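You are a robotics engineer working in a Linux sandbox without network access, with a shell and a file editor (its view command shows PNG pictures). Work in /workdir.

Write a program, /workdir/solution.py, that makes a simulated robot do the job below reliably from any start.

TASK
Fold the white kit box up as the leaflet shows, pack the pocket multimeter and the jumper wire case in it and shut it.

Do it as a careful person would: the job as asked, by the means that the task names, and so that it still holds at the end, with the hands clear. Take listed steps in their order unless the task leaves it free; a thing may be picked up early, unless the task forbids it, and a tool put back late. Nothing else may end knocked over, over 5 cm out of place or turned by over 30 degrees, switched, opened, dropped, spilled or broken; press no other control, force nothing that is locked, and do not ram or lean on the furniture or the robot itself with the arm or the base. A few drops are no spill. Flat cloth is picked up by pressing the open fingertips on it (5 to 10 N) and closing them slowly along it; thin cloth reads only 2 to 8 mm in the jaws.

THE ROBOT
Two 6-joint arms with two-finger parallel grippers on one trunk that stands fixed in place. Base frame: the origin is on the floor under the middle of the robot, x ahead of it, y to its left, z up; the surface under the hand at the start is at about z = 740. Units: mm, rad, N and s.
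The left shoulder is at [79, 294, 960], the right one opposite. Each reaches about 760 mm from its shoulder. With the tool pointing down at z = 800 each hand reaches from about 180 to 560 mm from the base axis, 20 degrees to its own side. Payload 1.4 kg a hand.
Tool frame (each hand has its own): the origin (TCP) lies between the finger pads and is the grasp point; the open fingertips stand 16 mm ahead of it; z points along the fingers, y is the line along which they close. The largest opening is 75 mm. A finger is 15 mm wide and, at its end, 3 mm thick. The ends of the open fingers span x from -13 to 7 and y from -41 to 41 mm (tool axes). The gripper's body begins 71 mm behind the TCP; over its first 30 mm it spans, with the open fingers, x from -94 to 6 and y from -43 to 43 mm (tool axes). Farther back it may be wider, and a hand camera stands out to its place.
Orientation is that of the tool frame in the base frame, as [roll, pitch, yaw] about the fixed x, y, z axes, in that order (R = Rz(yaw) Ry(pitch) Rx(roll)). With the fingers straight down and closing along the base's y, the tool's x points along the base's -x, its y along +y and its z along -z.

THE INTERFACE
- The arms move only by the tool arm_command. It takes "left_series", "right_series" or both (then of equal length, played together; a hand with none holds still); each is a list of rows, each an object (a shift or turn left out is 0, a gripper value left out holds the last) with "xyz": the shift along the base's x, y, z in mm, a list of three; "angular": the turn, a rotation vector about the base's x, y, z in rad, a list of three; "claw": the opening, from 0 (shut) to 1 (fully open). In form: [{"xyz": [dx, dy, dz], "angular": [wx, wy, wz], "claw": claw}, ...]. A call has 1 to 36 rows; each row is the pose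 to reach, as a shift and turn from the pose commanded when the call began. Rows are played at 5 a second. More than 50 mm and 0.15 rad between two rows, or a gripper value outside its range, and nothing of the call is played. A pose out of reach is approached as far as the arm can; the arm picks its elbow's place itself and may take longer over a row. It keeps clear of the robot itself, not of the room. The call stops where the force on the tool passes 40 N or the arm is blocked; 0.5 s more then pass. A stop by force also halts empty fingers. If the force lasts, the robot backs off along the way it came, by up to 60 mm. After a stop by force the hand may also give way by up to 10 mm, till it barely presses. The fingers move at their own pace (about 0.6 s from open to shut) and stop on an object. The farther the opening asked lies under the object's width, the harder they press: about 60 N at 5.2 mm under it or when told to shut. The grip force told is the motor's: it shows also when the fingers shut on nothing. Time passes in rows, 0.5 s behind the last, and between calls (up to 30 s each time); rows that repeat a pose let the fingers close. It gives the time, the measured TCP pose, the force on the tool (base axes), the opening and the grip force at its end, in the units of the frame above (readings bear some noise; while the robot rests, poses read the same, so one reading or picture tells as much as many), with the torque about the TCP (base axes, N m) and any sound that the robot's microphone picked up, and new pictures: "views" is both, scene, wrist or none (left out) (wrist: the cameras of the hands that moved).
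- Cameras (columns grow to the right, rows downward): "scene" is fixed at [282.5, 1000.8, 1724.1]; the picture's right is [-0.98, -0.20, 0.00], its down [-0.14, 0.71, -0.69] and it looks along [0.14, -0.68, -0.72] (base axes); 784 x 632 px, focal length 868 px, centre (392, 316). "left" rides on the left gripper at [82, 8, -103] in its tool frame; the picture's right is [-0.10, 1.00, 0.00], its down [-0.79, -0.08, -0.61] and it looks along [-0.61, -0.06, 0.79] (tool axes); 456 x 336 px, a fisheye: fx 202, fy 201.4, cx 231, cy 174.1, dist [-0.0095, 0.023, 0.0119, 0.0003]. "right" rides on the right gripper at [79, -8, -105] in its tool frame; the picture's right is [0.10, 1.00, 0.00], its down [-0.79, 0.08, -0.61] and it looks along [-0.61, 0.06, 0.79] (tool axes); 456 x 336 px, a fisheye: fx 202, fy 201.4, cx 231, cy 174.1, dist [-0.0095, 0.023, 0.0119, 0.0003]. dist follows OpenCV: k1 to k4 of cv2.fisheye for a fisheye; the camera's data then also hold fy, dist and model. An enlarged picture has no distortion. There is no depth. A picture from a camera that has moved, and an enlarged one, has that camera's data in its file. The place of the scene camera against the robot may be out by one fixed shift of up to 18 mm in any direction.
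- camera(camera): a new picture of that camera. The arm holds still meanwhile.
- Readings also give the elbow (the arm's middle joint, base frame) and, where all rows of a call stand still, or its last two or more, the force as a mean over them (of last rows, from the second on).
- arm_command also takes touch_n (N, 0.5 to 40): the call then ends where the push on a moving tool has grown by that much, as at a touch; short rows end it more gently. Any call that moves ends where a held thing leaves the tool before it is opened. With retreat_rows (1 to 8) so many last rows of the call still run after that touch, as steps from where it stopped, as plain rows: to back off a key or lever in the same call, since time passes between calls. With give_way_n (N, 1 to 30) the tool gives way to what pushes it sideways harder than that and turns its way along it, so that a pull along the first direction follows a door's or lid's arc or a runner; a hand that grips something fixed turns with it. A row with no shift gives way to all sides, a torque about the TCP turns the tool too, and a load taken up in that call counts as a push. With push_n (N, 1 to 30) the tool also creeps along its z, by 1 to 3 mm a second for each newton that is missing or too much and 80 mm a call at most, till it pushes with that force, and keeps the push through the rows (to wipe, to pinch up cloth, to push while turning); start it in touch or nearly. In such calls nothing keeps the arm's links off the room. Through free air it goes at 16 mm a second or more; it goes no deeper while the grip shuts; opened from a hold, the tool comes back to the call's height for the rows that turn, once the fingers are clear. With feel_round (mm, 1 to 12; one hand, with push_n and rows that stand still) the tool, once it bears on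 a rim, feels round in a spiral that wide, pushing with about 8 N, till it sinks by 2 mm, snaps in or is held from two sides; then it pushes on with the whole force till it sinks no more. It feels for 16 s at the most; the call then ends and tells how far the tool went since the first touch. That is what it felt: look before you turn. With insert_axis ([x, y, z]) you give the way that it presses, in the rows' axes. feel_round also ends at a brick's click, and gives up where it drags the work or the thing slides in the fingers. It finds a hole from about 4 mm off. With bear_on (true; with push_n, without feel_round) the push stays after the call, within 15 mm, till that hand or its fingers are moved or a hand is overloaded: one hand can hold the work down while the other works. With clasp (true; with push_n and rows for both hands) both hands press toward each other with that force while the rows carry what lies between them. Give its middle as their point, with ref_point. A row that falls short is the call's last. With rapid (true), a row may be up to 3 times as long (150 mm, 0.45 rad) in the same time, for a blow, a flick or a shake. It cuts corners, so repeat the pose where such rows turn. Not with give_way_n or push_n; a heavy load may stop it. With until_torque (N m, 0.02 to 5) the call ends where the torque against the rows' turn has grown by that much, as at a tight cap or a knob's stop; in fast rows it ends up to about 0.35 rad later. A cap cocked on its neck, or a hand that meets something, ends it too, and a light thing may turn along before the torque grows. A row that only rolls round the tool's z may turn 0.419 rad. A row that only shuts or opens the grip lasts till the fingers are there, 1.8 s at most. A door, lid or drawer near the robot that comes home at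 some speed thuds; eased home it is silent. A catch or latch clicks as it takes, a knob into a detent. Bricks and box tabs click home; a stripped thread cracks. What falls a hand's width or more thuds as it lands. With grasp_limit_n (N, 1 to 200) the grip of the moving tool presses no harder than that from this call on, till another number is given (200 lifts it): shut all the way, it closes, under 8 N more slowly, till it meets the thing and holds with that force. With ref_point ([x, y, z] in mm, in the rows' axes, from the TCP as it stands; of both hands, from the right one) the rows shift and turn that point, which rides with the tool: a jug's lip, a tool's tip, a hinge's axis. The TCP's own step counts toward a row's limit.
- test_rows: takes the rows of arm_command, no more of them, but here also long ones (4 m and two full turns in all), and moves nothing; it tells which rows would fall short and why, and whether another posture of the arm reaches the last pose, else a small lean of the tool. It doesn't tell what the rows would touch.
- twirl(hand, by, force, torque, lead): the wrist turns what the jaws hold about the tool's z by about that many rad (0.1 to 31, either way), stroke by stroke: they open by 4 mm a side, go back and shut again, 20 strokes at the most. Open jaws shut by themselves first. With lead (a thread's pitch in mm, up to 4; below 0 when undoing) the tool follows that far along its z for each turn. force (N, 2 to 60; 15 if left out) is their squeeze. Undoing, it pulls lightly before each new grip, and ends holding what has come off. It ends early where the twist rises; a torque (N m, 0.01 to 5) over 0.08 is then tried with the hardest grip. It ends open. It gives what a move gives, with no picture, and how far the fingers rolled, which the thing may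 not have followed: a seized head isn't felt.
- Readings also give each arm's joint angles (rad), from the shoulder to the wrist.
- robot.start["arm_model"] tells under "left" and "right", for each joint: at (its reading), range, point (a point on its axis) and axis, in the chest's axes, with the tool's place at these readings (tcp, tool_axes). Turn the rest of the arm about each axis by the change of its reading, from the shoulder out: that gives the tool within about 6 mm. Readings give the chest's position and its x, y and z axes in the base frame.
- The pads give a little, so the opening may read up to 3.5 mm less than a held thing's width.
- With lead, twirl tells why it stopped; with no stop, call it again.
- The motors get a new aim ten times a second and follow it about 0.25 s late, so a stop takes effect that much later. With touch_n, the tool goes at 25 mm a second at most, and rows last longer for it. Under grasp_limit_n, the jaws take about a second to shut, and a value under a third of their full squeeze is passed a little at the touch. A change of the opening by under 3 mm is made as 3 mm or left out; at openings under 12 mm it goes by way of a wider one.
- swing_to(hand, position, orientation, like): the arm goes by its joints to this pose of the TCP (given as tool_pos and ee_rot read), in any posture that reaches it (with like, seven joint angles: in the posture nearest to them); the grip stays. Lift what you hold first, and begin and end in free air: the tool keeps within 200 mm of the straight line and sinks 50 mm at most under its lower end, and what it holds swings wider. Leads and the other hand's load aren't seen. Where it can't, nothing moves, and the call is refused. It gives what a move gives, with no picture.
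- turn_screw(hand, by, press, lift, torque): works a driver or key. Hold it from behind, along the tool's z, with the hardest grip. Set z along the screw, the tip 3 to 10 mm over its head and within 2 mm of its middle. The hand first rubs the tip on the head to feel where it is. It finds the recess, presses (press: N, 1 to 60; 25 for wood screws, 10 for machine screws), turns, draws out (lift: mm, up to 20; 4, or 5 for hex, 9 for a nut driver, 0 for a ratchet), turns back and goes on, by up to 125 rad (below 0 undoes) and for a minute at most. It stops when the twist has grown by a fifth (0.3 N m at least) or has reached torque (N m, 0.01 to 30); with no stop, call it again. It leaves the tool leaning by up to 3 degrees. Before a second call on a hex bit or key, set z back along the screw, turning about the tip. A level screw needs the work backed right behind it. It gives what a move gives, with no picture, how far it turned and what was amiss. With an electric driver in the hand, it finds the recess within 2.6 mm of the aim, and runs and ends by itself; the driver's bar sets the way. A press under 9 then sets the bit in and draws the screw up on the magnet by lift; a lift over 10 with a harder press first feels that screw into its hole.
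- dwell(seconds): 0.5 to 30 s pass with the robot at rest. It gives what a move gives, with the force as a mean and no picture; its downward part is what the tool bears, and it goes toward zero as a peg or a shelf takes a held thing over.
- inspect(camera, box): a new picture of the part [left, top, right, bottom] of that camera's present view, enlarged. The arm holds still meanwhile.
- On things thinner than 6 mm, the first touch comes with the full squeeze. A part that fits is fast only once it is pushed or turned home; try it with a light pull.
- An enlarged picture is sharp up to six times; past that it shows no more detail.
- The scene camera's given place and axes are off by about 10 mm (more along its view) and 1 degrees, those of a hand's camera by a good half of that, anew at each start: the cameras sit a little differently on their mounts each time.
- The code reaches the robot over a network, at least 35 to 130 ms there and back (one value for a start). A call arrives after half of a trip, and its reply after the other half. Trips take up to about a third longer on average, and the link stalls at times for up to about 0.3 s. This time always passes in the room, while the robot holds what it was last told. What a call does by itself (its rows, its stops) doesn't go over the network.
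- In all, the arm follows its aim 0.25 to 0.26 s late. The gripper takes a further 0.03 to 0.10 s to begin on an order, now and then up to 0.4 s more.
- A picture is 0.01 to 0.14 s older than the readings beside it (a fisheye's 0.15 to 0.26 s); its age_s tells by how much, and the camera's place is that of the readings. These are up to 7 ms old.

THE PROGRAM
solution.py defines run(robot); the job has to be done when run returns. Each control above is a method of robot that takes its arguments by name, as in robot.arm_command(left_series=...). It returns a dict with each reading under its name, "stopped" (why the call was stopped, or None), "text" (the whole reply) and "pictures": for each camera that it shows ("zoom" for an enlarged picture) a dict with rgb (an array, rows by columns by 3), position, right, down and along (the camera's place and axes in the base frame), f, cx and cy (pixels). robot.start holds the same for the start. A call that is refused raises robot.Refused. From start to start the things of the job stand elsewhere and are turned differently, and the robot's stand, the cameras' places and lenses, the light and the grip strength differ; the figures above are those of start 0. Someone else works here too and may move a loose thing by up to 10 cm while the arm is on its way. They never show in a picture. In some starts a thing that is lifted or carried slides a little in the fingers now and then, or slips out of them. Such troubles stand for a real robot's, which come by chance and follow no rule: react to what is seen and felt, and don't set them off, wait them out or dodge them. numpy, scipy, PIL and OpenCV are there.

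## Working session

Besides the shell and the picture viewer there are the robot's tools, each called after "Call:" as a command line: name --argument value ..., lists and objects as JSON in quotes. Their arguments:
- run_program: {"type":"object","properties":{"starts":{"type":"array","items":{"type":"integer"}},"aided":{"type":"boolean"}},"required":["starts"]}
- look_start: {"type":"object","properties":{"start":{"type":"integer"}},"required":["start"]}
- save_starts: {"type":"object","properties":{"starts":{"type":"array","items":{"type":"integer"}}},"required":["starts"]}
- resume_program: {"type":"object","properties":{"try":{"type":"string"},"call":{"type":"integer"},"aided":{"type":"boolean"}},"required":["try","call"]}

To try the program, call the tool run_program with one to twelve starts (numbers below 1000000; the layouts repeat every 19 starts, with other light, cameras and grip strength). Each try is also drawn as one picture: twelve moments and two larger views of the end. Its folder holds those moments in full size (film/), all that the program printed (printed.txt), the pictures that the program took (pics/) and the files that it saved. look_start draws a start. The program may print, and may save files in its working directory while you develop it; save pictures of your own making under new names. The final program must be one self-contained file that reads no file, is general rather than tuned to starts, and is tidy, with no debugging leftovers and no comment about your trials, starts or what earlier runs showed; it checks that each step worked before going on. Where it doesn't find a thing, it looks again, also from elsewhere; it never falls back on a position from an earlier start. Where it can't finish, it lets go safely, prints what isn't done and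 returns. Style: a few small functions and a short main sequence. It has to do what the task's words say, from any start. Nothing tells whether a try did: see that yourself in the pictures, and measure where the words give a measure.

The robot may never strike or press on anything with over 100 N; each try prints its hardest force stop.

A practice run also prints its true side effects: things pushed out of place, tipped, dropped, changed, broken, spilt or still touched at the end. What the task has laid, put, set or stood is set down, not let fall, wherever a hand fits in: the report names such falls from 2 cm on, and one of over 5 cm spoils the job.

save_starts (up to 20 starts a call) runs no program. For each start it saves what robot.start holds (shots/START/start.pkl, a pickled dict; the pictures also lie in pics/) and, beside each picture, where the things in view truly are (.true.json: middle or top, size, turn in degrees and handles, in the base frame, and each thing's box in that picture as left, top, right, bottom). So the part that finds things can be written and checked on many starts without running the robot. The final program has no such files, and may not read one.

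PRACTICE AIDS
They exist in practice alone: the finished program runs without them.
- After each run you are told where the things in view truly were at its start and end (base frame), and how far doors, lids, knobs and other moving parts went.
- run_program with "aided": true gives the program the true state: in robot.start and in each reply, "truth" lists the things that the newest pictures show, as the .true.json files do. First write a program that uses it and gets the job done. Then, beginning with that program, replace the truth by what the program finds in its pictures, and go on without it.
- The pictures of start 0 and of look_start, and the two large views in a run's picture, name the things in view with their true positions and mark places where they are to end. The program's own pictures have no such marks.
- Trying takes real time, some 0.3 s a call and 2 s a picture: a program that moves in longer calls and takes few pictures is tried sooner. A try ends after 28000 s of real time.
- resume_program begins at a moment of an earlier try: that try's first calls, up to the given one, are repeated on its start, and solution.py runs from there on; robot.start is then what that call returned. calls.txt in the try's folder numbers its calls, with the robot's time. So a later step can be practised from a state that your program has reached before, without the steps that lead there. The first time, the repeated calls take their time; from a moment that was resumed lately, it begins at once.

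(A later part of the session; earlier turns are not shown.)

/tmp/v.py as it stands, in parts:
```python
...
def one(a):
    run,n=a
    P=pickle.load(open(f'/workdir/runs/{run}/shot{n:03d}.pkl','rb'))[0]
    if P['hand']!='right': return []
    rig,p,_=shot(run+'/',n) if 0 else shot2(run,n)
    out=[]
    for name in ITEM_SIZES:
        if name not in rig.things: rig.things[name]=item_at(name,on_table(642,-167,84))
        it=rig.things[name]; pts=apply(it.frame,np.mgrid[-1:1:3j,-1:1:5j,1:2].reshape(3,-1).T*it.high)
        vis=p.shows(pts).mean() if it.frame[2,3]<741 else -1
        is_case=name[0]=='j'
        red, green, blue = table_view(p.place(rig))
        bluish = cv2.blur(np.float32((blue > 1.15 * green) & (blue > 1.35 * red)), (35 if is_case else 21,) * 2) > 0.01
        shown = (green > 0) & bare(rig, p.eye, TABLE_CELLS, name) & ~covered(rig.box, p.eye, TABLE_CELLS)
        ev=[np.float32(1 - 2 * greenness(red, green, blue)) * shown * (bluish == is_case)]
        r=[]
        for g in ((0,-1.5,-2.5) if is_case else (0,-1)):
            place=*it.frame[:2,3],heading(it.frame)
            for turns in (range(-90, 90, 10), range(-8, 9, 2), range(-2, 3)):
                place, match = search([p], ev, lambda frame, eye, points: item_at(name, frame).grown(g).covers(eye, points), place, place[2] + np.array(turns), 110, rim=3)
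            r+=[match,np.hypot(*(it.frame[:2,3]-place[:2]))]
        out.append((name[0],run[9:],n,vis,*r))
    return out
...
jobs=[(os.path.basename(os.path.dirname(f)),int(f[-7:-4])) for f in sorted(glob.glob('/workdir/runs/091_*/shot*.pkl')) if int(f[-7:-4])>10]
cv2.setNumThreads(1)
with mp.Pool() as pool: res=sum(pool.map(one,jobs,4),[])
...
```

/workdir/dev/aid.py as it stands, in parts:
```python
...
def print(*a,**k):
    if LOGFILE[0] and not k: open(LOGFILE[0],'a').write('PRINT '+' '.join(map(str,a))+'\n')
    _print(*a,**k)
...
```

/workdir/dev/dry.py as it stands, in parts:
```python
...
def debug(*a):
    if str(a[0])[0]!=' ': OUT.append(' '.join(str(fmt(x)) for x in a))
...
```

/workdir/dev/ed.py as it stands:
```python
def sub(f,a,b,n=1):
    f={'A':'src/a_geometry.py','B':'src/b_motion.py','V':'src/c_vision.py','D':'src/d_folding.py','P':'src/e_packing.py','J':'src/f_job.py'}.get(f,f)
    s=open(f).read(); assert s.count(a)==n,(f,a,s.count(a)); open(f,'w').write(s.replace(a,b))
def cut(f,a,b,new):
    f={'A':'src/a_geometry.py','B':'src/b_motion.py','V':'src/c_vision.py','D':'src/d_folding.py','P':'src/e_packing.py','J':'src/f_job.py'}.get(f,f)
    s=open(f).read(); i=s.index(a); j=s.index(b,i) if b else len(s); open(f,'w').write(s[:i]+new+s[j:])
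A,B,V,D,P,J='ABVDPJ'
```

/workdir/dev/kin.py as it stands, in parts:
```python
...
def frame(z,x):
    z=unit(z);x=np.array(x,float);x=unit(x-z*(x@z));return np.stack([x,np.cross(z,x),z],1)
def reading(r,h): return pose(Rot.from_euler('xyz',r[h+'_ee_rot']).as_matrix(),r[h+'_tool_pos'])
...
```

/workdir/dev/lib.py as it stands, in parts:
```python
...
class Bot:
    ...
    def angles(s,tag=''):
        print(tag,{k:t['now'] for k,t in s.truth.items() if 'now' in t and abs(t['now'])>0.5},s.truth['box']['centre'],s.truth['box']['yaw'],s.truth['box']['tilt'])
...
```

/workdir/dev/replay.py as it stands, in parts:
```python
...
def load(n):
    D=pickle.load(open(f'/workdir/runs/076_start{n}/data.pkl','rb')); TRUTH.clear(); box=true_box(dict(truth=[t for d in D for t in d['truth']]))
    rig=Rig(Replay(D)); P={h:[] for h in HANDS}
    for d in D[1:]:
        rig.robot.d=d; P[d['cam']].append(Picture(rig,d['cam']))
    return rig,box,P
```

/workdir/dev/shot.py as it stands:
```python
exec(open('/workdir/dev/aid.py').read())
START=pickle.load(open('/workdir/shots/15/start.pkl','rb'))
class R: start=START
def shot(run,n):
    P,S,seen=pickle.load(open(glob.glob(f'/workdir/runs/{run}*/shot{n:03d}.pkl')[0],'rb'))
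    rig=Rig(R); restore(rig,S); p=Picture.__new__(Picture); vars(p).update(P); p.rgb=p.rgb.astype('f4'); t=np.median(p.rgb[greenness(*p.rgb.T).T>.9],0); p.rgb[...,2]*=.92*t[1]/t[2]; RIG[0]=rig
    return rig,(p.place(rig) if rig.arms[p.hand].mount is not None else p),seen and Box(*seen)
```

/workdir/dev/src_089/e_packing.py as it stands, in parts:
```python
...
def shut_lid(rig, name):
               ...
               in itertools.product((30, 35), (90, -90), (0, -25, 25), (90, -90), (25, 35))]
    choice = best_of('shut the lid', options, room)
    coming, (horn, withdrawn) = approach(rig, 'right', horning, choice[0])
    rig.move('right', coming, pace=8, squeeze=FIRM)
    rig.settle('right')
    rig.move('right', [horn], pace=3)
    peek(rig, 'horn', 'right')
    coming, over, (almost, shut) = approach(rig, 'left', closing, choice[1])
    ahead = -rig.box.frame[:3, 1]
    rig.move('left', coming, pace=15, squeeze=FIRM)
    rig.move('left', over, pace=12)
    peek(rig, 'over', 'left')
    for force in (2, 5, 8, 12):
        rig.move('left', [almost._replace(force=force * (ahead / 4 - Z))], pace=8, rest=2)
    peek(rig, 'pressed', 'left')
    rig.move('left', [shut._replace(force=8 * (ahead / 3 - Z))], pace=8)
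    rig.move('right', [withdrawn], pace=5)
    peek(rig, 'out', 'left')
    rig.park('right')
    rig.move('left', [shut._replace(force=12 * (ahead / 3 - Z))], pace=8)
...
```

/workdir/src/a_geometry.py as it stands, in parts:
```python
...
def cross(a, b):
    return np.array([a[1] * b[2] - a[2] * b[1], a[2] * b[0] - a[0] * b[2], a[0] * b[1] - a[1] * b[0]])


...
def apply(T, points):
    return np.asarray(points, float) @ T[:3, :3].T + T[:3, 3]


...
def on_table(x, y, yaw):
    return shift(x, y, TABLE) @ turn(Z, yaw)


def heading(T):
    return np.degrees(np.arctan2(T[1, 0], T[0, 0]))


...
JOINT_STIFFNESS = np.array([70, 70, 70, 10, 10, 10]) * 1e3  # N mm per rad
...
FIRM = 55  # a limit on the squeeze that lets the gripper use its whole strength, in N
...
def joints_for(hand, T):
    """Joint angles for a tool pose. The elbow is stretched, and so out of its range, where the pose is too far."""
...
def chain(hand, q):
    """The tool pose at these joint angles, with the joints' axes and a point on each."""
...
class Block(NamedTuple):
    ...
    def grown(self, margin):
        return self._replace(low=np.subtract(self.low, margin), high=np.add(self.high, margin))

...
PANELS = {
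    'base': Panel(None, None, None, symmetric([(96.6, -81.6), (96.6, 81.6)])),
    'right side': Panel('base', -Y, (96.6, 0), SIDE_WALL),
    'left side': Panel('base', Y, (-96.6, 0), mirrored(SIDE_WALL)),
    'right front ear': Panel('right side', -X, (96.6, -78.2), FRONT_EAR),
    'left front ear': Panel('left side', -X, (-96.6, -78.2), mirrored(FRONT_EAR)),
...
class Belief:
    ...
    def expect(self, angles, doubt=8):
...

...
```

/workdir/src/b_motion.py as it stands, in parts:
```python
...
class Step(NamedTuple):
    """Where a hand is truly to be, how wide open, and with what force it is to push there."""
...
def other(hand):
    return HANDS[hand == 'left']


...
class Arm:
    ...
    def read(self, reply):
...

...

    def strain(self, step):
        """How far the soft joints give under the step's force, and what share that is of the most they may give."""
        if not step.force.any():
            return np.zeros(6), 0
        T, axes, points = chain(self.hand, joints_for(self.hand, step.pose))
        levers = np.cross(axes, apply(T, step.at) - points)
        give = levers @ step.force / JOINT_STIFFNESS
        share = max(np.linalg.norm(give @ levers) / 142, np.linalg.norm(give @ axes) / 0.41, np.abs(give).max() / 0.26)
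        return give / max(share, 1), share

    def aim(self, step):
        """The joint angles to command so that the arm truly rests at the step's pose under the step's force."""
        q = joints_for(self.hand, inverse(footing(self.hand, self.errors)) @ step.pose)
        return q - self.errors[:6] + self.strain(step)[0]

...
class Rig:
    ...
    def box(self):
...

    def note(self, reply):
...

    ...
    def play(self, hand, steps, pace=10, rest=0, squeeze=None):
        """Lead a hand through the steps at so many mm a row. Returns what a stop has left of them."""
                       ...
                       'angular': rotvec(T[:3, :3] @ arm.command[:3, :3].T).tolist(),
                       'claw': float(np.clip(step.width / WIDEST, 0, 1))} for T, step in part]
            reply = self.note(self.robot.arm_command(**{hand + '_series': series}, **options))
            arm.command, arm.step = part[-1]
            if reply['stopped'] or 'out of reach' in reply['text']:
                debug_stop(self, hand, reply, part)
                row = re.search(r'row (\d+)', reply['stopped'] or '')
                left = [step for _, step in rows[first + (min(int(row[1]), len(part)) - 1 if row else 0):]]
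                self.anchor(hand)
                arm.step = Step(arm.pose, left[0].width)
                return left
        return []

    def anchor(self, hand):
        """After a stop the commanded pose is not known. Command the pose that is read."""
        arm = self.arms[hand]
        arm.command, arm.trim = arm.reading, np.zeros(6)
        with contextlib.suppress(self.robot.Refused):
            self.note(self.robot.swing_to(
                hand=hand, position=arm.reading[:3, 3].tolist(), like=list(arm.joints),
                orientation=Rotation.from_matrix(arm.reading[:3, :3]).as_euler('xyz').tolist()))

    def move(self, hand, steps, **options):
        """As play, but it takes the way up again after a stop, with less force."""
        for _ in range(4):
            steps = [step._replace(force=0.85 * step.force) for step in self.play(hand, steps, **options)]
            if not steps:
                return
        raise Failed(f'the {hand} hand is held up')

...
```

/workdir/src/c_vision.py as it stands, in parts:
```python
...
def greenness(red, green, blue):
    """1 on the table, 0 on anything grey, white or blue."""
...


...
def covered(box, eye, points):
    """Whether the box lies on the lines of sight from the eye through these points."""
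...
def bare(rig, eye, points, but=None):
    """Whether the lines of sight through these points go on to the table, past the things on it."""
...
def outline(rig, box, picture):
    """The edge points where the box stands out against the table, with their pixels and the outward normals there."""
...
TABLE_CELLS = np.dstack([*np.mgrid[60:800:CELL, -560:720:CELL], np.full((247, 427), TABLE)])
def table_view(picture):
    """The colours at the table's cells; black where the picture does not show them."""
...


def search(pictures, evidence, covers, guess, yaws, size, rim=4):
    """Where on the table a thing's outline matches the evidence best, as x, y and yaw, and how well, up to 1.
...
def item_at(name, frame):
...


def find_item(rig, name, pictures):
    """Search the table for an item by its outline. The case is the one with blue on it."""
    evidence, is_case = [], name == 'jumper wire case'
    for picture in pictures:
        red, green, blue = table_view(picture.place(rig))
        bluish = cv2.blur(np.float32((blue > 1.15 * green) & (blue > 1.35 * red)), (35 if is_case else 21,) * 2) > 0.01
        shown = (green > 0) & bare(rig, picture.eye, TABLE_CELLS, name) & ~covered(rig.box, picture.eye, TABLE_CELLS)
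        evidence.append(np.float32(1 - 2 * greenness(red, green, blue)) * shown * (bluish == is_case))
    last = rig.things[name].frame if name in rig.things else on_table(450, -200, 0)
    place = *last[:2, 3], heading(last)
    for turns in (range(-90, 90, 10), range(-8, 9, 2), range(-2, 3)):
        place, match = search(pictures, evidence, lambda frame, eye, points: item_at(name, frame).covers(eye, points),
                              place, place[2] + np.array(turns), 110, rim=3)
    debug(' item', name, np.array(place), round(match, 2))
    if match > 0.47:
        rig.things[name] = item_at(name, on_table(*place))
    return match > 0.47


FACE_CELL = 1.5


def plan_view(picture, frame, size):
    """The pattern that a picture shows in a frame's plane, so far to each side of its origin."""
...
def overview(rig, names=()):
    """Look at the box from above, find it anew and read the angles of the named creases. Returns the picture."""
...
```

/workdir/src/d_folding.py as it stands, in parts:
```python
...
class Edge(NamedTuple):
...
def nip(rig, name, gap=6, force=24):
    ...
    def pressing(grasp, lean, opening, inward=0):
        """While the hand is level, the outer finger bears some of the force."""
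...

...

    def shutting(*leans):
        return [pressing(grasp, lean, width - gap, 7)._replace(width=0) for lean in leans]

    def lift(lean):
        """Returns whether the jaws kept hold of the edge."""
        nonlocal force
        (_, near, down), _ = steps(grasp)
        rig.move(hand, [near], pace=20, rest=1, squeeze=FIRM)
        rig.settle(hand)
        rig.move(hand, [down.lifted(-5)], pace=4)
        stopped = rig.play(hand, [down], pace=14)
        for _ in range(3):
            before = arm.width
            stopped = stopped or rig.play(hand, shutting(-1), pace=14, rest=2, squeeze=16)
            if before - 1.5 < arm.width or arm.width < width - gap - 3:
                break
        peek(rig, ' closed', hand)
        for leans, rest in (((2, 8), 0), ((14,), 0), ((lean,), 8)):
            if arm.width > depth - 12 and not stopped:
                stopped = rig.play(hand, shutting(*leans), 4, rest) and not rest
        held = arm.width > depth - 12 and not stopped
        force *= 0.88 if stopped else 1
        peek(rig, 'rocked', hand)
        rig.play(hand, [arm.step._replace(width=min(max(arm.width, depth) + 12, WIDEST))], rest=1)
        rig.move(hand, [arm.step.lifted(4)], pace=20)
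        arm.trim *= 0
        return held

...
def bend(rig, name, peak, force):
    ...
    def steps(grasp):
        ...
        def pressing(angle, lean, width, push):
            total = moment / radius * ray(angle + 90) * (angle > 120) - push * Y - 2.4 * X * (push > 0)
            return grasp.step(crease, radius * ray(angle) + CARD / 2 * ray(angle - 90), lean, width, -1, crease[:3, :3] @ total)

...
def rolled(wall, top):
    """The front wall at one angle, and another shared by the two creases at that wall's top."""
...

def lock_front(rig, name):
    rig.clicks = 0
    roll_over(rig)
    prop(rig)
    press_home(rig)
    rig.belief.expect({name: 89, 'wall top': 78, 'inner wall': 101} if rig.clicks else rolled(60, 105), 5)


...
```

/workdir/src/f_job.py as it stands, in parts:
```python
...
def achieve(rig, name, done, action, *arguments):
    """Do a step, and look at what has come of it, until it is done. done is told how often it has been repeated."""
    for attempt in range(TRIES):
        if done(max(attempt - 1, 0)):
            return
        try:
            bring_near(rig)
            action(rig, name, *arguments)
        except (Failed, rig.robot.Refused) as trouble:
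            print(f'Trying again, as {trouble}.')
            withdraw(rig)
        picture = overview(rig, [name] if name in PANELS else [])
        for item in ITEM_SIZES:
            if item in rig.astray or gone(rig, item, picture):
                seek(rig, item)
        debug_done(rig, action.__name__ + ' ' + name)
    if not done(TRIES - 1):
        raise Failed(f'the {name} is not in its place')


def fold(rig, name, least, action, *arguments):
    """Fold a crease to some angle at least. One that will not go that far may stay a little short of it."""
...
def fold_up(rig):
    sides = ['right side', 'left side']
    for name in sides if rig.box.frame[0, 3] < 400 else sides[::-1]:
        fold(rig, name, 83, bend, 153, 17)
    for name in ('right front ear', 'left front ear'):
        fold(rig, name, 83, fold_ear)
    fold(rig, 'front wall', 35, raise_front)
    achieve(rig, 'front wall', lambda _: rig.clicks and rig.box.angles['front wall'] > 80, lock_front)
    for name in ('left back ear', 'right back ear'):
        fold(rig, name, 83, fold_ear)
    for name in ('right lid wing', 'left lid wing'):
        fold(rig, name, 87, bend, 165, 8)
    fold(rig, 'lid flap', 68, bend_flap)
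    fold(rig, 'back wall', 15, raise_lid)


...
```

```bash
cd /workdir && kill -- -$(cat /tmp/bash_jobs.1000/d8ba403710d2/pid); sed -i "s/^cv2.setNumThreads(1)/jobs=jobs[::3]; cv2.setNumThreads(1)/; s/    for name in ITEM_SIZES:/    for name in list(ITEM_SIZES)[:1]:/; s/(0,-1.5,-2.5) if/(0,-2) if/; s/range(-90, 90, 10), range(-8, 9, 2), range(-2, 3)/range(-90, 90, 15), range(-6, 7, 3)/" /tmp/v.py && cat > /tmp/w.py <<'E'
import pickle,numpy as np
np.set_printoptions(precision=2,suppress=True,linewidth=200)
res=pickle.load(open('/tmp/res.pkl','rb'))
for k in 'j':
    R=[r for r in res if r[0]==k]; A=np.array([r[3:] for r in R])
    for c in range(1,A.shape[1],2):
        good=(A[:,0]>.9)&(A[:,c+1]<15); bad=A[:,c+1]>25; part=(A[:,0]<=.9)&(A[:,c+1]<=25)
        print(k,c,'good',good.sum(),np.percentile(A[good,c],(0,5,25,50,100)),'partial',np.sort(A[part,c]),'far',bad.sum(),np.sort(A[bad,c])[::-1][:22])
    print([(r[1],r[2],float(round(r[3],1)),round(float(r[4]),2),round(r[5])) for r in R if r[5]>25 and r[4]>.25])
E
(OMP_NUM_THREADS=1 timeout 400 python /tmp/v.py && python /tmp/w.py) > /tmp/v.out 2>&1 &
cd /workdir && python - <<'E'
import sys; sys.path.insert(0,'dev'); from ed import *
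cut(B,'    def strain(self, step):','    def aim(self, step):','''    def give(self, step):
        """How far the soft joints give under the step's force, and the tool's lag then as a share of the most allowed."""
        T, axes, points = chain(self.hand, joints_for(self.hand, step.pose))
        give = np.cross(axes, apply(T, step.at) - points) @ step.force / JOINT_STIFFNESS
        lag = np.linalg.norm(give @ np.cross(axes, T[:3, 3] - points))
        return give, max((lag - 3.7 * np.linalg.norm(step.force)) / 42, lag / 145, np.linalg.norm(give @ axes) / 0.42)

    def strain(self, step):
        """The joints' give, cut back to what is allowed, and what share of that the step asks for."""
        if not step.force.any():
            return np.zeros(6), 0
        give, share = self.give(step)
        share = max(share, np.abs(give).max() / 0.26)
        return give / max(share, 1), share

''')
sub(B,'''                self.anchor(hand)
                arm.step = Step(arm.pose, left[0].width)
                return left
        return []
''','''                self.anchor(hand, left[0].width)
                if reply['stopped']:
                    self.resume(other(hand))
                return left
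        return []
''')
cut(B,'    def anchor(self, hand):','    def move(self, hand, steps','''    def anchor(self, hand, width):
        """After a stop the commanded pose is not known. Command the pose that is read."""
        arm = self.arms[hand]
        arm.command, arm.trim, arm.step = arm.reading, np.zeros(6), Step(arm.pose, width)
        with contextlib.suppress(self.robot.Refused):
            self.note(self.robot.swing_to(
                hand=hand, position=arm.reading[:3, 3].tolist(), like=list(arm.joints),
                orientation=Rotation.from_matrix(arm.reading[:3, :3]).as_euler('xyz').tolist()))

    def resume(self, hand):
        """A stop slackens both arms. Bring the one that stood still back to its step and its force."""
        step = self.arms[hand].step
        self.anchor(hand, step.width)
        self.move(hand, [step], pace=20)

''')
E
grep -n "def sub\|def cut" -A8 dev/ed.py; sed -n '/def give(/,/def aim/p' src/b_motion.py | head -5
```

```text
1:def sub(f,a,b,n=1):
2-    f={'A':'src/a_geometry.py','B':'src/b_motion.py','V':'src/c_vision.py','D':'src/d_folding.py','P':'src/e_packing.py','J':'src/f_job.py'}.get(f,f)
3-    s=open(f).read(); assert s.count(a)==n,(f,a,s.count(a)); open(f,'w').write(s.replace(a,b))
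4:def cut(f,a,b,new):
5-    f={'A':'src/a_geometry.py','B':'src/b_motion.py','V':'src/c_vision.py','D':'src/d_folding.py','P':'src/e_packing.py','J':'src/f_job.py'}.get(f,f)
6-    s=open(f).read(); i=s.index(a); j=s.index(b,i) if b else len(s); open(f,'w').write(s[:i]+new+s[j:])
7-A,B,V,D,P,J='ABVDPJ'
    def give(self, step):
        """How far the soft joints give under the step's force, and the tool's lag then as a share of the most allowed."""
        T, axes, points = chain(self.hand, joints_for(self.hand, step.pose))
        give = np.cross(axes, apply(T, step.at) - points) @ step.force / JOINT_STIFFNESS
        lag = np.linalg.norm(give @ np.cross(axes, T[:3, 3] - points))
```

```bash
cd /workdir && python - <<'E'
import sys; sys.path.insert(0,'dev'); from ed import *
sub(B,"arm.command, arm.trim, arm.step = arm.reading, np.zeros(6), Step(arm.pose, width)","arm.command, arm.step = arm.reading, Step(arm.pose, width)")
sub(B,"                self.anchor(hand, left[0].width)\n","                arm.trim = np.zeros(6)\n                self.anchor(hand, left[0].width)\n")
sub(D,'''    def shutting(*leans):
        return [pressing(grasp, lean, width - gap, 7)._replace(width=0) for lean in leans]
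''','''    def shutting(*leans):
        """The hand also pushes the edge inward, as hard as the arm's softness that way allows."""
        choices = [[pressing(grasp, lean, width - gap, inward) for inward in (7, 5, 3, 1.5, 0)] for lean in leans]
        return [min(steps, key=lambda step: max(arm.give(step)[1], 1))._replace(width=0) for steps in choices]
''')
sub(D,'''        for leans, rest in (((2, 8), 0), ((14,), 0), ((lean,), 8)):
            if arm.width > depth - 12 and not stopped:
                stopped = rig.play(hand, shutting(*leans), 4, rest) and not rest
        held = arm.width > depth - 12 and not stopped
        force *= 0.88 if stopped else 1
''','''        for leans, rest in (((2, 8), 0), ((14,), 0), ((lean,), 8)):
            held = arm.width > depth - 12 and not stopped
            if held:
                stopped = rig.play(hand, shutting(*leans), 4, rest)
        held = held and bool(stopped or arm.width > depth - 12)
        force *= 0.88 if stopped else 1
''')
sub(D,"- push * Y - 2.4 * X * (push > 0)","- push * Y - 2.4 * X * (125 < angle < 160)")
sub(D,'''    rig.belief.expect({name: 89, 'wall top': 78, 'inner wall': 101} if rig.clicks else rolled(60, 105), 5)''','''    rig.belief.expect(LOCKED if rig.clicks else rolled(60, 105), 5)''')
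sub(D,'''def lock_front(rig, name):
''','''LOCKED = {'front wall': 89, 'wall top': 80, 'inner wall': 99}


def lock_front(rig, name):
''')
sub(J,'''    achieve(rig, 'front wall', lambda _: rig.clicks and rig.box.angles['front wall'] > 80, lock_front)
''','''    achieve(rig, 'front wall', lambda _: rig.box.angles['front wall'] > 84, lock_front)  # unlocked, it springs back
    rig.belief.expect(LOCKED, 3)
''')
sub(J,"fold(rig, name, 87, bend, 165, 8)","fold(rig, name, 93, bend, 165, 13)")
sub(P,'''    ahead = -rig.box.frame[:3, 1]
    rig.move('left', coming, pace=15, squeeze=FIRM)
''','''    ahead = -rig.box.frame[:3, 1]
    rig.belief.expect({'back wall': 50, name: 30}, 12)
    rig.move('left', coming, pace=15, squeeze=FIRM)
''')
sub(J,"picture = overview(rig, [name] if name in PANELS else [])","picture = overview(rig, ['back wall'] * (name == 'lid') + [name] * (name in PANELS))")
E
cat /tmp/v.out; grep -n "def shut_lid" -A3 src/e_packing.py | head -3;  grep -h "pressed\| out l\| over l\|shut_lid" runs/091_start{5,7,8,10,11,13,18}/log.txt | sed 's/ e\[[^]]*\]\[[^]]*\]//; s/\]\[[^]]*\]/]/; s/\[ /[/g; s/ [rl][bf]e=[0-9]*//g; s/ wt=.. iw=[0-9]*//' | cut -c1-140
```

```text
144:def shut_lid(rig, name):
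145-    """The left hand swings the lid over and presses it down, while the right one guides its flap in."""
146-    def horning(choice):
 [1619.0] over l [-7. -14.2 102.4] w0.0 F[1 1 5] t | d-1,-1,0.4 wt=77 bw=90 l=59 lfp=76
 [1625.0] pressed l [-6.1 -19.9 84.4] w0.0 F[1 6 19] t | d-1,-2,0.4 wt=77 bw=90 l=68 lfp=93
 [1628.9] out l [-5.7 -28. 45.3] w0.0 F[1 0 3] t | d-1,-6,0.3 wt=77 bw=87 l=94 lfp=86
[1653.5] #70 shut_lid lid 164/164s2 165/166s1 > bw=89 l=93 379,51,0.9 | d-2,-3,-0.0 wt=77 lfp=85
 [1604.7] over l [-7. -13.5 101.8] w0.0 F[1 2 6] t | d-4,0,0.4 wt=77 bw=90 l=58 lfp=74
 [1610.6] pressed l [-6.3 -18.1 85. ] w0.0 F[0 5 19] t | d-4,-0,0.2 wt=77 bw=90 l=67 lfp=92
 [1614.6] out l [-6.3 -29.4 44.1] w0.0 F[2 1 4] t | d-4,-14,-0.1 wt=77 bw=88 l=93 lfp=86
[1638.9] #76 shut_lid lid 157/160s3 157/160s1 > bw=90 l=93 381,45,-1.8 | d-5,-5,-0.3 wt=77 lfp=85
 [1588.0] over l [-11.1 -15.8 99.2] w0.0 F[-2 2 3] t | d-8,0,0.5 bw=90 l=60
 [1593.8] pressed l [-10.7 -21.4 53.6] w0.0 F[1 1 6] t | d-8,0,0.5 bw=87 l=89 lfp=109
 [1597.6] out l [-11.4 -27.8 42.8] w0.0 F[0 2 5] t | d-9,-7,0.2 bw=88 l=95 lfp=85
[1621.8] #77 shut_lid lid 168/169s2 167/169s1 > bw=87 l=93 377,49,-1.2 | d-9,-1,0.0 lfp=86
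 [1616.9] over l [-6.2 -14.3 101.5] w0.0 F[-1 1 5] t | d6,4,0.8 bw=90 l=60
 [1622.9] pressed l [-5.3 -19.1 85.1] w0.0 F[-1 7 18] t | d6,3,0.8 bw=90 l=67 lfp=92
 [1626.8] out l [-5.5 -27. 43.7] w0.0 F[0 1 4] t | d6,-2,0.5 bw=88 l=95 lfp=85
[1651.6] #76 shut_lid lid 155/156s1 155/156s0 > bw=88 l=93 378,49,-1.9 | d5,1,0.5 lfp=86
 [1859.8] over l [-12.4 -14.8 96.9] w0.0 F[-5 1 2] t | d1,-4,-0.1 bw=90 l=61 lfp=82
 [1865.8] pressed l [-11.7 -20.7 51.8] w0.0 F[1 2 6] t | d1,-4,-0.1 bw=87 l=90 lfp=110
 [1869.7] out l [-12.2 -30.3 42.5] w0.0 F[1 0 4] t | d1,-14,-0.8 bw=88 l=95 lfp=85
[1894.0] #77 shut_lid lid 168/168s2 168/168s1 > bw=90 l=93 375,47,-3.8 | d-1,-8,-0.4 lfp=86
 [1830.3] over l [-6.9 -15.2 101.3] w0.0 F[-1 2 7] t | d-5,-2,-0.3 bw=90 l=59
 [1836.1] pressed l [-7.2 -21. 83.2] w0.0 F[0 6 18] t | d-5,-2,-0.1 bw=90 l=67 lfp=91
 [1839.9] out l [-10.2 -28.1 42.4] w0.0 F[0 1 2] t | d-5,-13,-0.7 bw=90 l=93 lfp=87
[1864.8] #74 shut_lid lid 113/113s2 113/113s1 > bw=87 l=93 376,46,-2.3 | d-5,-6,-0.6 lfp=86
 [1549.2] over l [-6.1 -14.5 103. ] w0.0 F[0 4 7] t | d4,-1,0.3 bw=90 l=58
 [1555.1] pressed l [-5.3 -18.5 57.7] w0.0 F[0 0 5] t | d4,-1,0.3 bw=87 l=87 lfp=106
 [1559.1] out l [-5.7 -25.8 42.7] w0.0 F[0 1 4] t | d3,-7,0.0 bw=89 l=94 lfp=86
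[1583.4] #67 shut_lid lid 171/171s2 170/170s1 > bw=89 l=93 380,49,-1.2 | d4,-3,-0.2 iw=99 lfp=87
```

```bash
sleep 100; cat /tmp/v.out; ps aux | grep v.py | head -3
```

```text
j 1 good 31 [0.34 0.37 0.41 0.44 0.54] partial [0.   0.36 0.36 0.36 0.37 0.4  0.4  0.41 0.42 0.42 0.42 0.42 0.42 0.43 0.43 0.45 0.45 0.45 0.46 0.47 0.47 0.49 0.5 ] far 59 [0.57 0.38 0.3  0.28 0.23 0.21 0.2  0.   0.   0.   0.   0.   0.   0.   0.   0.   0.   0.   0.   0.   0.   0.  ]
j 3 good 31 [0.48 0.51 0.56 0.58 0.63] partial [0.   0.36 0.37 0.42 0.43 0.44 0.44 0.44 0.46 0.46 0.46 0.47 0.47 0.47 0.47 0.48 0.49 0.5  0.51 0.51 0.52 0.54] far 59 [0.54 0.28 0.26 0.26 0.18 0.18 0.17 0.   0.   0.   0.   0.   0.   0.   0.   0.   0.   0.   0.   0.   0.   0.  ]
[('10', 68, 1.0, 0.57, 95), ('7', 16, 0.1, 0.38, 218), ('8', 16, 0.0, 0.3, 214), ('8', 31, 1.0, 0.28, 47)]
agent    13733  0.0  0.0   4320  2684 ?        S    16:47   0:00 grep v.py
```

```bash
cd /workdir && python - <<'E'
import sys; sys.path.insert(0,'dev'); from ed import *
cut(V,'def find_item(rig, name, pictures):','FACE_CELL = 1.5','''def find_item(rig, name, pictures):
    """Search the table for an item by its outline. The case has a thin blue rim, which blurs into the table's green."""
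    evidence, is_case = [], name == 'jumper wire case'
    for picture in pictures:
        red, green, blue = table_view(picture.place(rig))
        bluish = cv2.blur(np.float32((blue > 1.15 * green) & (blue > 1.35 * red)), (35 if is_case else 21,) * 2) > 0.01
        shown = (green > 0) & bare(rig, picture.eye, TABLE_CELLS, name) & ~covered(rig.box, picture.eye, TABLE_CELLS)
        evidence.append(np.float32(1 - 2 * greenness(red, green, blue)) * shown * (bluish == is_case))

    def covers(frame, eye, points):
        return item_at(name, frame).grown(-2 * is_case).covers(eye, points)

    last = rig.things[name].frame if name in rig.things else on_table(450, -200, 0)
    place = *last[:2, 3], heading(last)
    for turns in (range(-90, 90, 10), range(-8, 9, 2), range(-2, 3)):
        place, match = search(pictures, evidence, covers, place, place[2] + np.array(turns), 110, rim=3)
    debug(' item', name, np.array(place), str(round(match, 2)))
    if match > 0.44:
        rig.things[name] = item_at(name, on_table(*place))
    return match > 0.44


''')
E
cat > /tmp/v.py <<'E'
exec(open('/workdir/dev/shot.py').read())
QUIET.clear()
for run,n in (('091_start9',12),('091_start9',15),('091_start9',11),('091_start4',74),('091_start4',76),('091_start4',77),('091_start4',81),('091_start7',60)):
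    rig,p,_=shot(run,n); find_item(rig,'jumper wire case',[p])
E
python /tmp/v.py; cat dev/dry.py; (OMP_NUM_THREADS=1 timeout 280 python dev/dry.py "[0,1,2,3,4]" > /tmp/d1.out 2>&1 &) ; OMP_NUM_THREADS=1 timeout 280 python dev/dry.py "[5,6,7,8,9]" > /tmp/d2.out 2>&1; sleep 5; cut -c1-150 /tmp/d1.out /tmp/d2.out | head -90
```

```text
 item jumper wire case [ 642. -167.   82.] 0.59
 item jumper wire case [ 639. -170.   83.] 0.53
 item jumper wire case [ 636. -170.   83.] 0.45
 item jumper wire case [ 720. -131.  -35.] 0.55
 item jumper wire case [  60. -560.   54.] 0.0
 item jumper wire case [ 714. -140.  -36.] 0.61
 item jumper wire case [ 720. -131.  -34.] 0.55
 item jumper wire case [ 381. -266.    1.] 0.64
exec(open('/workdir/dev/fake.py').read())
OUT=[]
def debug(*a):
    if str(a[0])[0]!=' ': OUT.append(' '.join(str(fmt(x)) for x in a))
def print_(*a): OUT.append(' '.join(a))
def debug_done(rig,what):
    if what=='carried': OUT.append('carried '+place_of(rig.box))
    if 'aside' in what: OUT.append(what+describe(rig.things[what[6:]].frame))
def one(n):
    global print
    p=print; print=print_; OUT.clear(); t=time.time(); rig=layout(n)
    try: job(rig)
    except Failed as e: OUT.append('FAILED '+str(e))
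    print=p
    return f'{n} ({time.time()-t:.0f}s): '+'; '.join(list(dict.fromkeys(OUT)))
if __name__=='__main__':
    from multiprocessing import Pool
    for r in Pool(2).imap(one,eval(sys.argv[1])): print(r[:600],flush=True)
0 (69s): aside jumper wire case@380,-260,-45; aside pocket multimeter@280,-220,-45; carried 382,55,-2.0; The box is folded up, packed and shut.
1 (70s): carried 377,55,0.0; travel left -2.9 joints; The box is folded up, packed and shut.
2 (67s): aside jumper wire case@380,-260,0; carried 382,55,-2.0; The box is folded up, packed and shut.
3 (30s): plan bend the left side left -40 0 1 -3.9 joints; Trying again, as no room to bend the left side.; travel left -11.4 joints; Stopped, as the 
4 (48s): carried 397,55,-10.0; plan raise the right side left -40 -12 1 -1.9 strain; travel left 1.0 joints; plan bend the right side left -40 35 -1 -
5 (68s): aside jumper wire case@340,-260,-45; carried 382,55,-2.0; The box is folded up, packed and shut.
6 (64s): aside jumper wire case@380,-260,0; carried 382,55,-2.0; The box is folded up, packed and shut.
7 (66s): carried 382,55,-2.0; The box is folded up, packed and shut.
8 (72s): aside jumper wire case@380,-260,0; aside pocket multimeter@280,-260,0; carried 382,55,-2.0; The box is folded up, packed and shut.
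9 (35s): carried 382,55,-2.0; plan bend the right side left -40 15 -1 1.5 strain; The box is folded up, packed and shut.
```

```bash
cd /workdir && cut -c1-700 /tmp/d1.out | sed -n '4,5p'; cat dev/fake.py | head -60; grep -h "plan bend the left side\|plan move\|carried\|plan raise the left side" runs/091_start3/log.txt runs/091_start4/log.txt | cut -c1-120
```

```text
3 (30s): plan bend the left side left -40 0 1 -3.9 joints; Trying again, as no room to bend the left side.; travel left -11.4 joints; Stopped, as the left side is not in its place. Not done: folding the box up, packing it, shutting it
4 (48s): carried 397,55,-10.0; plan raise the right side left -40 -12 1 -1.9 strain; travel left 1.0 joints; plan bend the right side left -40 35 -1 -7.9 strain; Trying again, as no room to bend the right side.; Stopped, as the right side is not in its place. Not done: folding the box up, packing it, shutting it
# offline stand-in for the robot: follows commands exactly, takes no pictures
exec(open('/workdir/dev/aid.py').read())
START=pickle.load(open('/workdir/shots/15/start.pkl','rb'))
class Fake:
    Refused=KeyError
    def __init__(s): s.start=START; s.r={**START,'text':'time'}; s.rows=0; s.calls=0; s.limit=0; s.item=2
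    def arm_command(s,**k):
        s.calls+=1; s.limit=k.get('grasp_limit_n',s.limit)
        for h in HANDS:
            if h+'_series' in k:
                r=k[h+'_series'][-1]; s.rows+=len(k[h+'_series'])
                s.r[h+'_tool_pos']=np.array(s.r[h+'_tool_pos'])+r['xyz']
                s.r[h+'_ee_rot']=(Rotation.from_rotvec(r['angular'])*Rotation.from_euler('xyz',s.r[h+'_ee_rot'])).as_euler('xyz')
                s.r[h+'_gripper_width']=max({16:45,30:52}.get(s.limit,6.3),r['claw']*75)
        return {**s.r,'text':'heard: click' if s.r['left_gripper_width']==22 else 'time'}
    def dwell(s,**k): return s.r
PEEK[0]=False
def debug_reply(rig,reply): rig.reply=reply
def look(rig,hand): pass
def Picture(rig,hand): pass
def find_item(*a): return True
def spot(*a): return True
def gone(*a): return False
def face_of(*a): return None
def slid(*a): return np.eye(4)
class Picture:
    def __init__(s,*a): pass
def overview(rig,names=()): vantage(rig,rig.worker,apply(rig.box.frame,(0,0.7*np.mean([np.mean(PANELS[n].outline,0)[1] for n in names] or [60]),0)),330)
def fake_rig(x,y,yaw):
    rig=Rig(Fake()); RIG[0]=rig; rig.belief.reset(PLACE_PART,(x,y,yaw),1); rig.table=np.array([(100,-500),(800,-500),(800,700),(100,700)],float); rig.park('left'); rig.park('right'); return rig
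LEAF={0:(613,254,-13,190,-392),1:(564,104,10,153,-494),2:(560,256,-6,149,-401),3:(694,226,-3,292,-296),4:(705,202,-5,288,-449),5:(603,153,-5,192,-494),6:(554,190,6,152,-398),7:(552,194,-4,153,-443),8:(607,160,-3,148,-407),9:(692,136,7,236,-443),15:(635,175,11,200,-430)}
def layout(n):
    T={t['name']:t for t in json.load(open(f'/workdir/shots/{n}/pics/000_scene.true.json'))['things']}; P=lambda k:(*T[k]['centre'][:2],T[k]['yaw'])
    rig=fake_rig(*P('white kit box')); x,y,a,near,end=LEAF[n]
    rig.things={'leaflet':leaflet_at(on_table(x,y,a)),**{k:item_at(k,on_table(*P(k))) for k in ITEM_SIZES}}
    rig.table=np.array([(near,end),(800,end),(800,700),(near,700)],float); return rig
 plan raise the left side left 0 0 -1 25.0 strain
 plan bend the left side left 40 35 -1 9.4 joints
 [226.3] carried r [ -7.1 -481.6 41.9][ -31.1 -525. 42.1] e[-3. 0.3 -2.5][-0.1 0.4 0.5] w49.6 F[-1 0 -1] t | d-1,2,0.3 
 [263.9] carried r [ 104.1 -424.3 21.3][ 118.8 -476.1 21.2] e[-0.7 1. -0.8][ 0.1 -0.2 0.3] w53.8 F[-1 0 -1] t | d-1,2,0.
 plan move the box left side left 0 0 1 25.0 strain
[306.5] #23 carried 120/155s2 120/155s2 > lfe=-16 402,61,-8.0 | d-1,-2,0.3 
 plan move the box left side left 0 0 1 25.0 strain
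[469.9] #28 carried 114/148s1 115/146s1 > 401,57,-7.3 | d-3,-0,0.1 
 plan move the box left side left 0 0 1 25.0 strain
[779.7] #36 carried 115/147s1 113/147s1 > 400,55,-7.9 | d-3,-0,0.2 
 plan raise the left side left 0 0 1 25.0 strain
 plan bend the left side left 0 -15 1 25.0 strain
 plan move the box left side left 0 0 1 25.0 strain
[227.6] #15 carried 103/133s1 103/134s1 > 394,59,-5.1 | d1,-1,-0.3 
 plan move the box right side left 0 0 -1 25.0 strain
[501.0] #22 carried 111/133s2 111/133s1 > rs=90 391,58,-5.9 | d1,0,-0.1 ls=88
 plan move the box right side left 0 0 -1 23.2 joints
[1069.5] #40 carried 118/135s1 119/136s1 > 389,51,-6.2 | d-1,1,-0.1 wt=80
 plan move the box right side left 0 0 -1 25.0 strain
[1164.5] #44 carried 125/139s1 124/139s0 > 392,54,-5.5 | d-1,2,-0.0 wt=80 rlw=103
 plan move the box right side left 0 0 -1 25.0 strain
[1333.1] #49 carried 113/124s1 114/124s0 > 383,54,-2.4 | d-0,-1,-0.3 wt=80
 [1544.8] carried r [16.3 -3.9 72.3][69.9 -3.9 72.3] e[ 1.1 -1.6 -1.9][-0.2 0. -0. ] w53.6 F[-2 -2 -1] t | d0,-1,-0.1 rb
```

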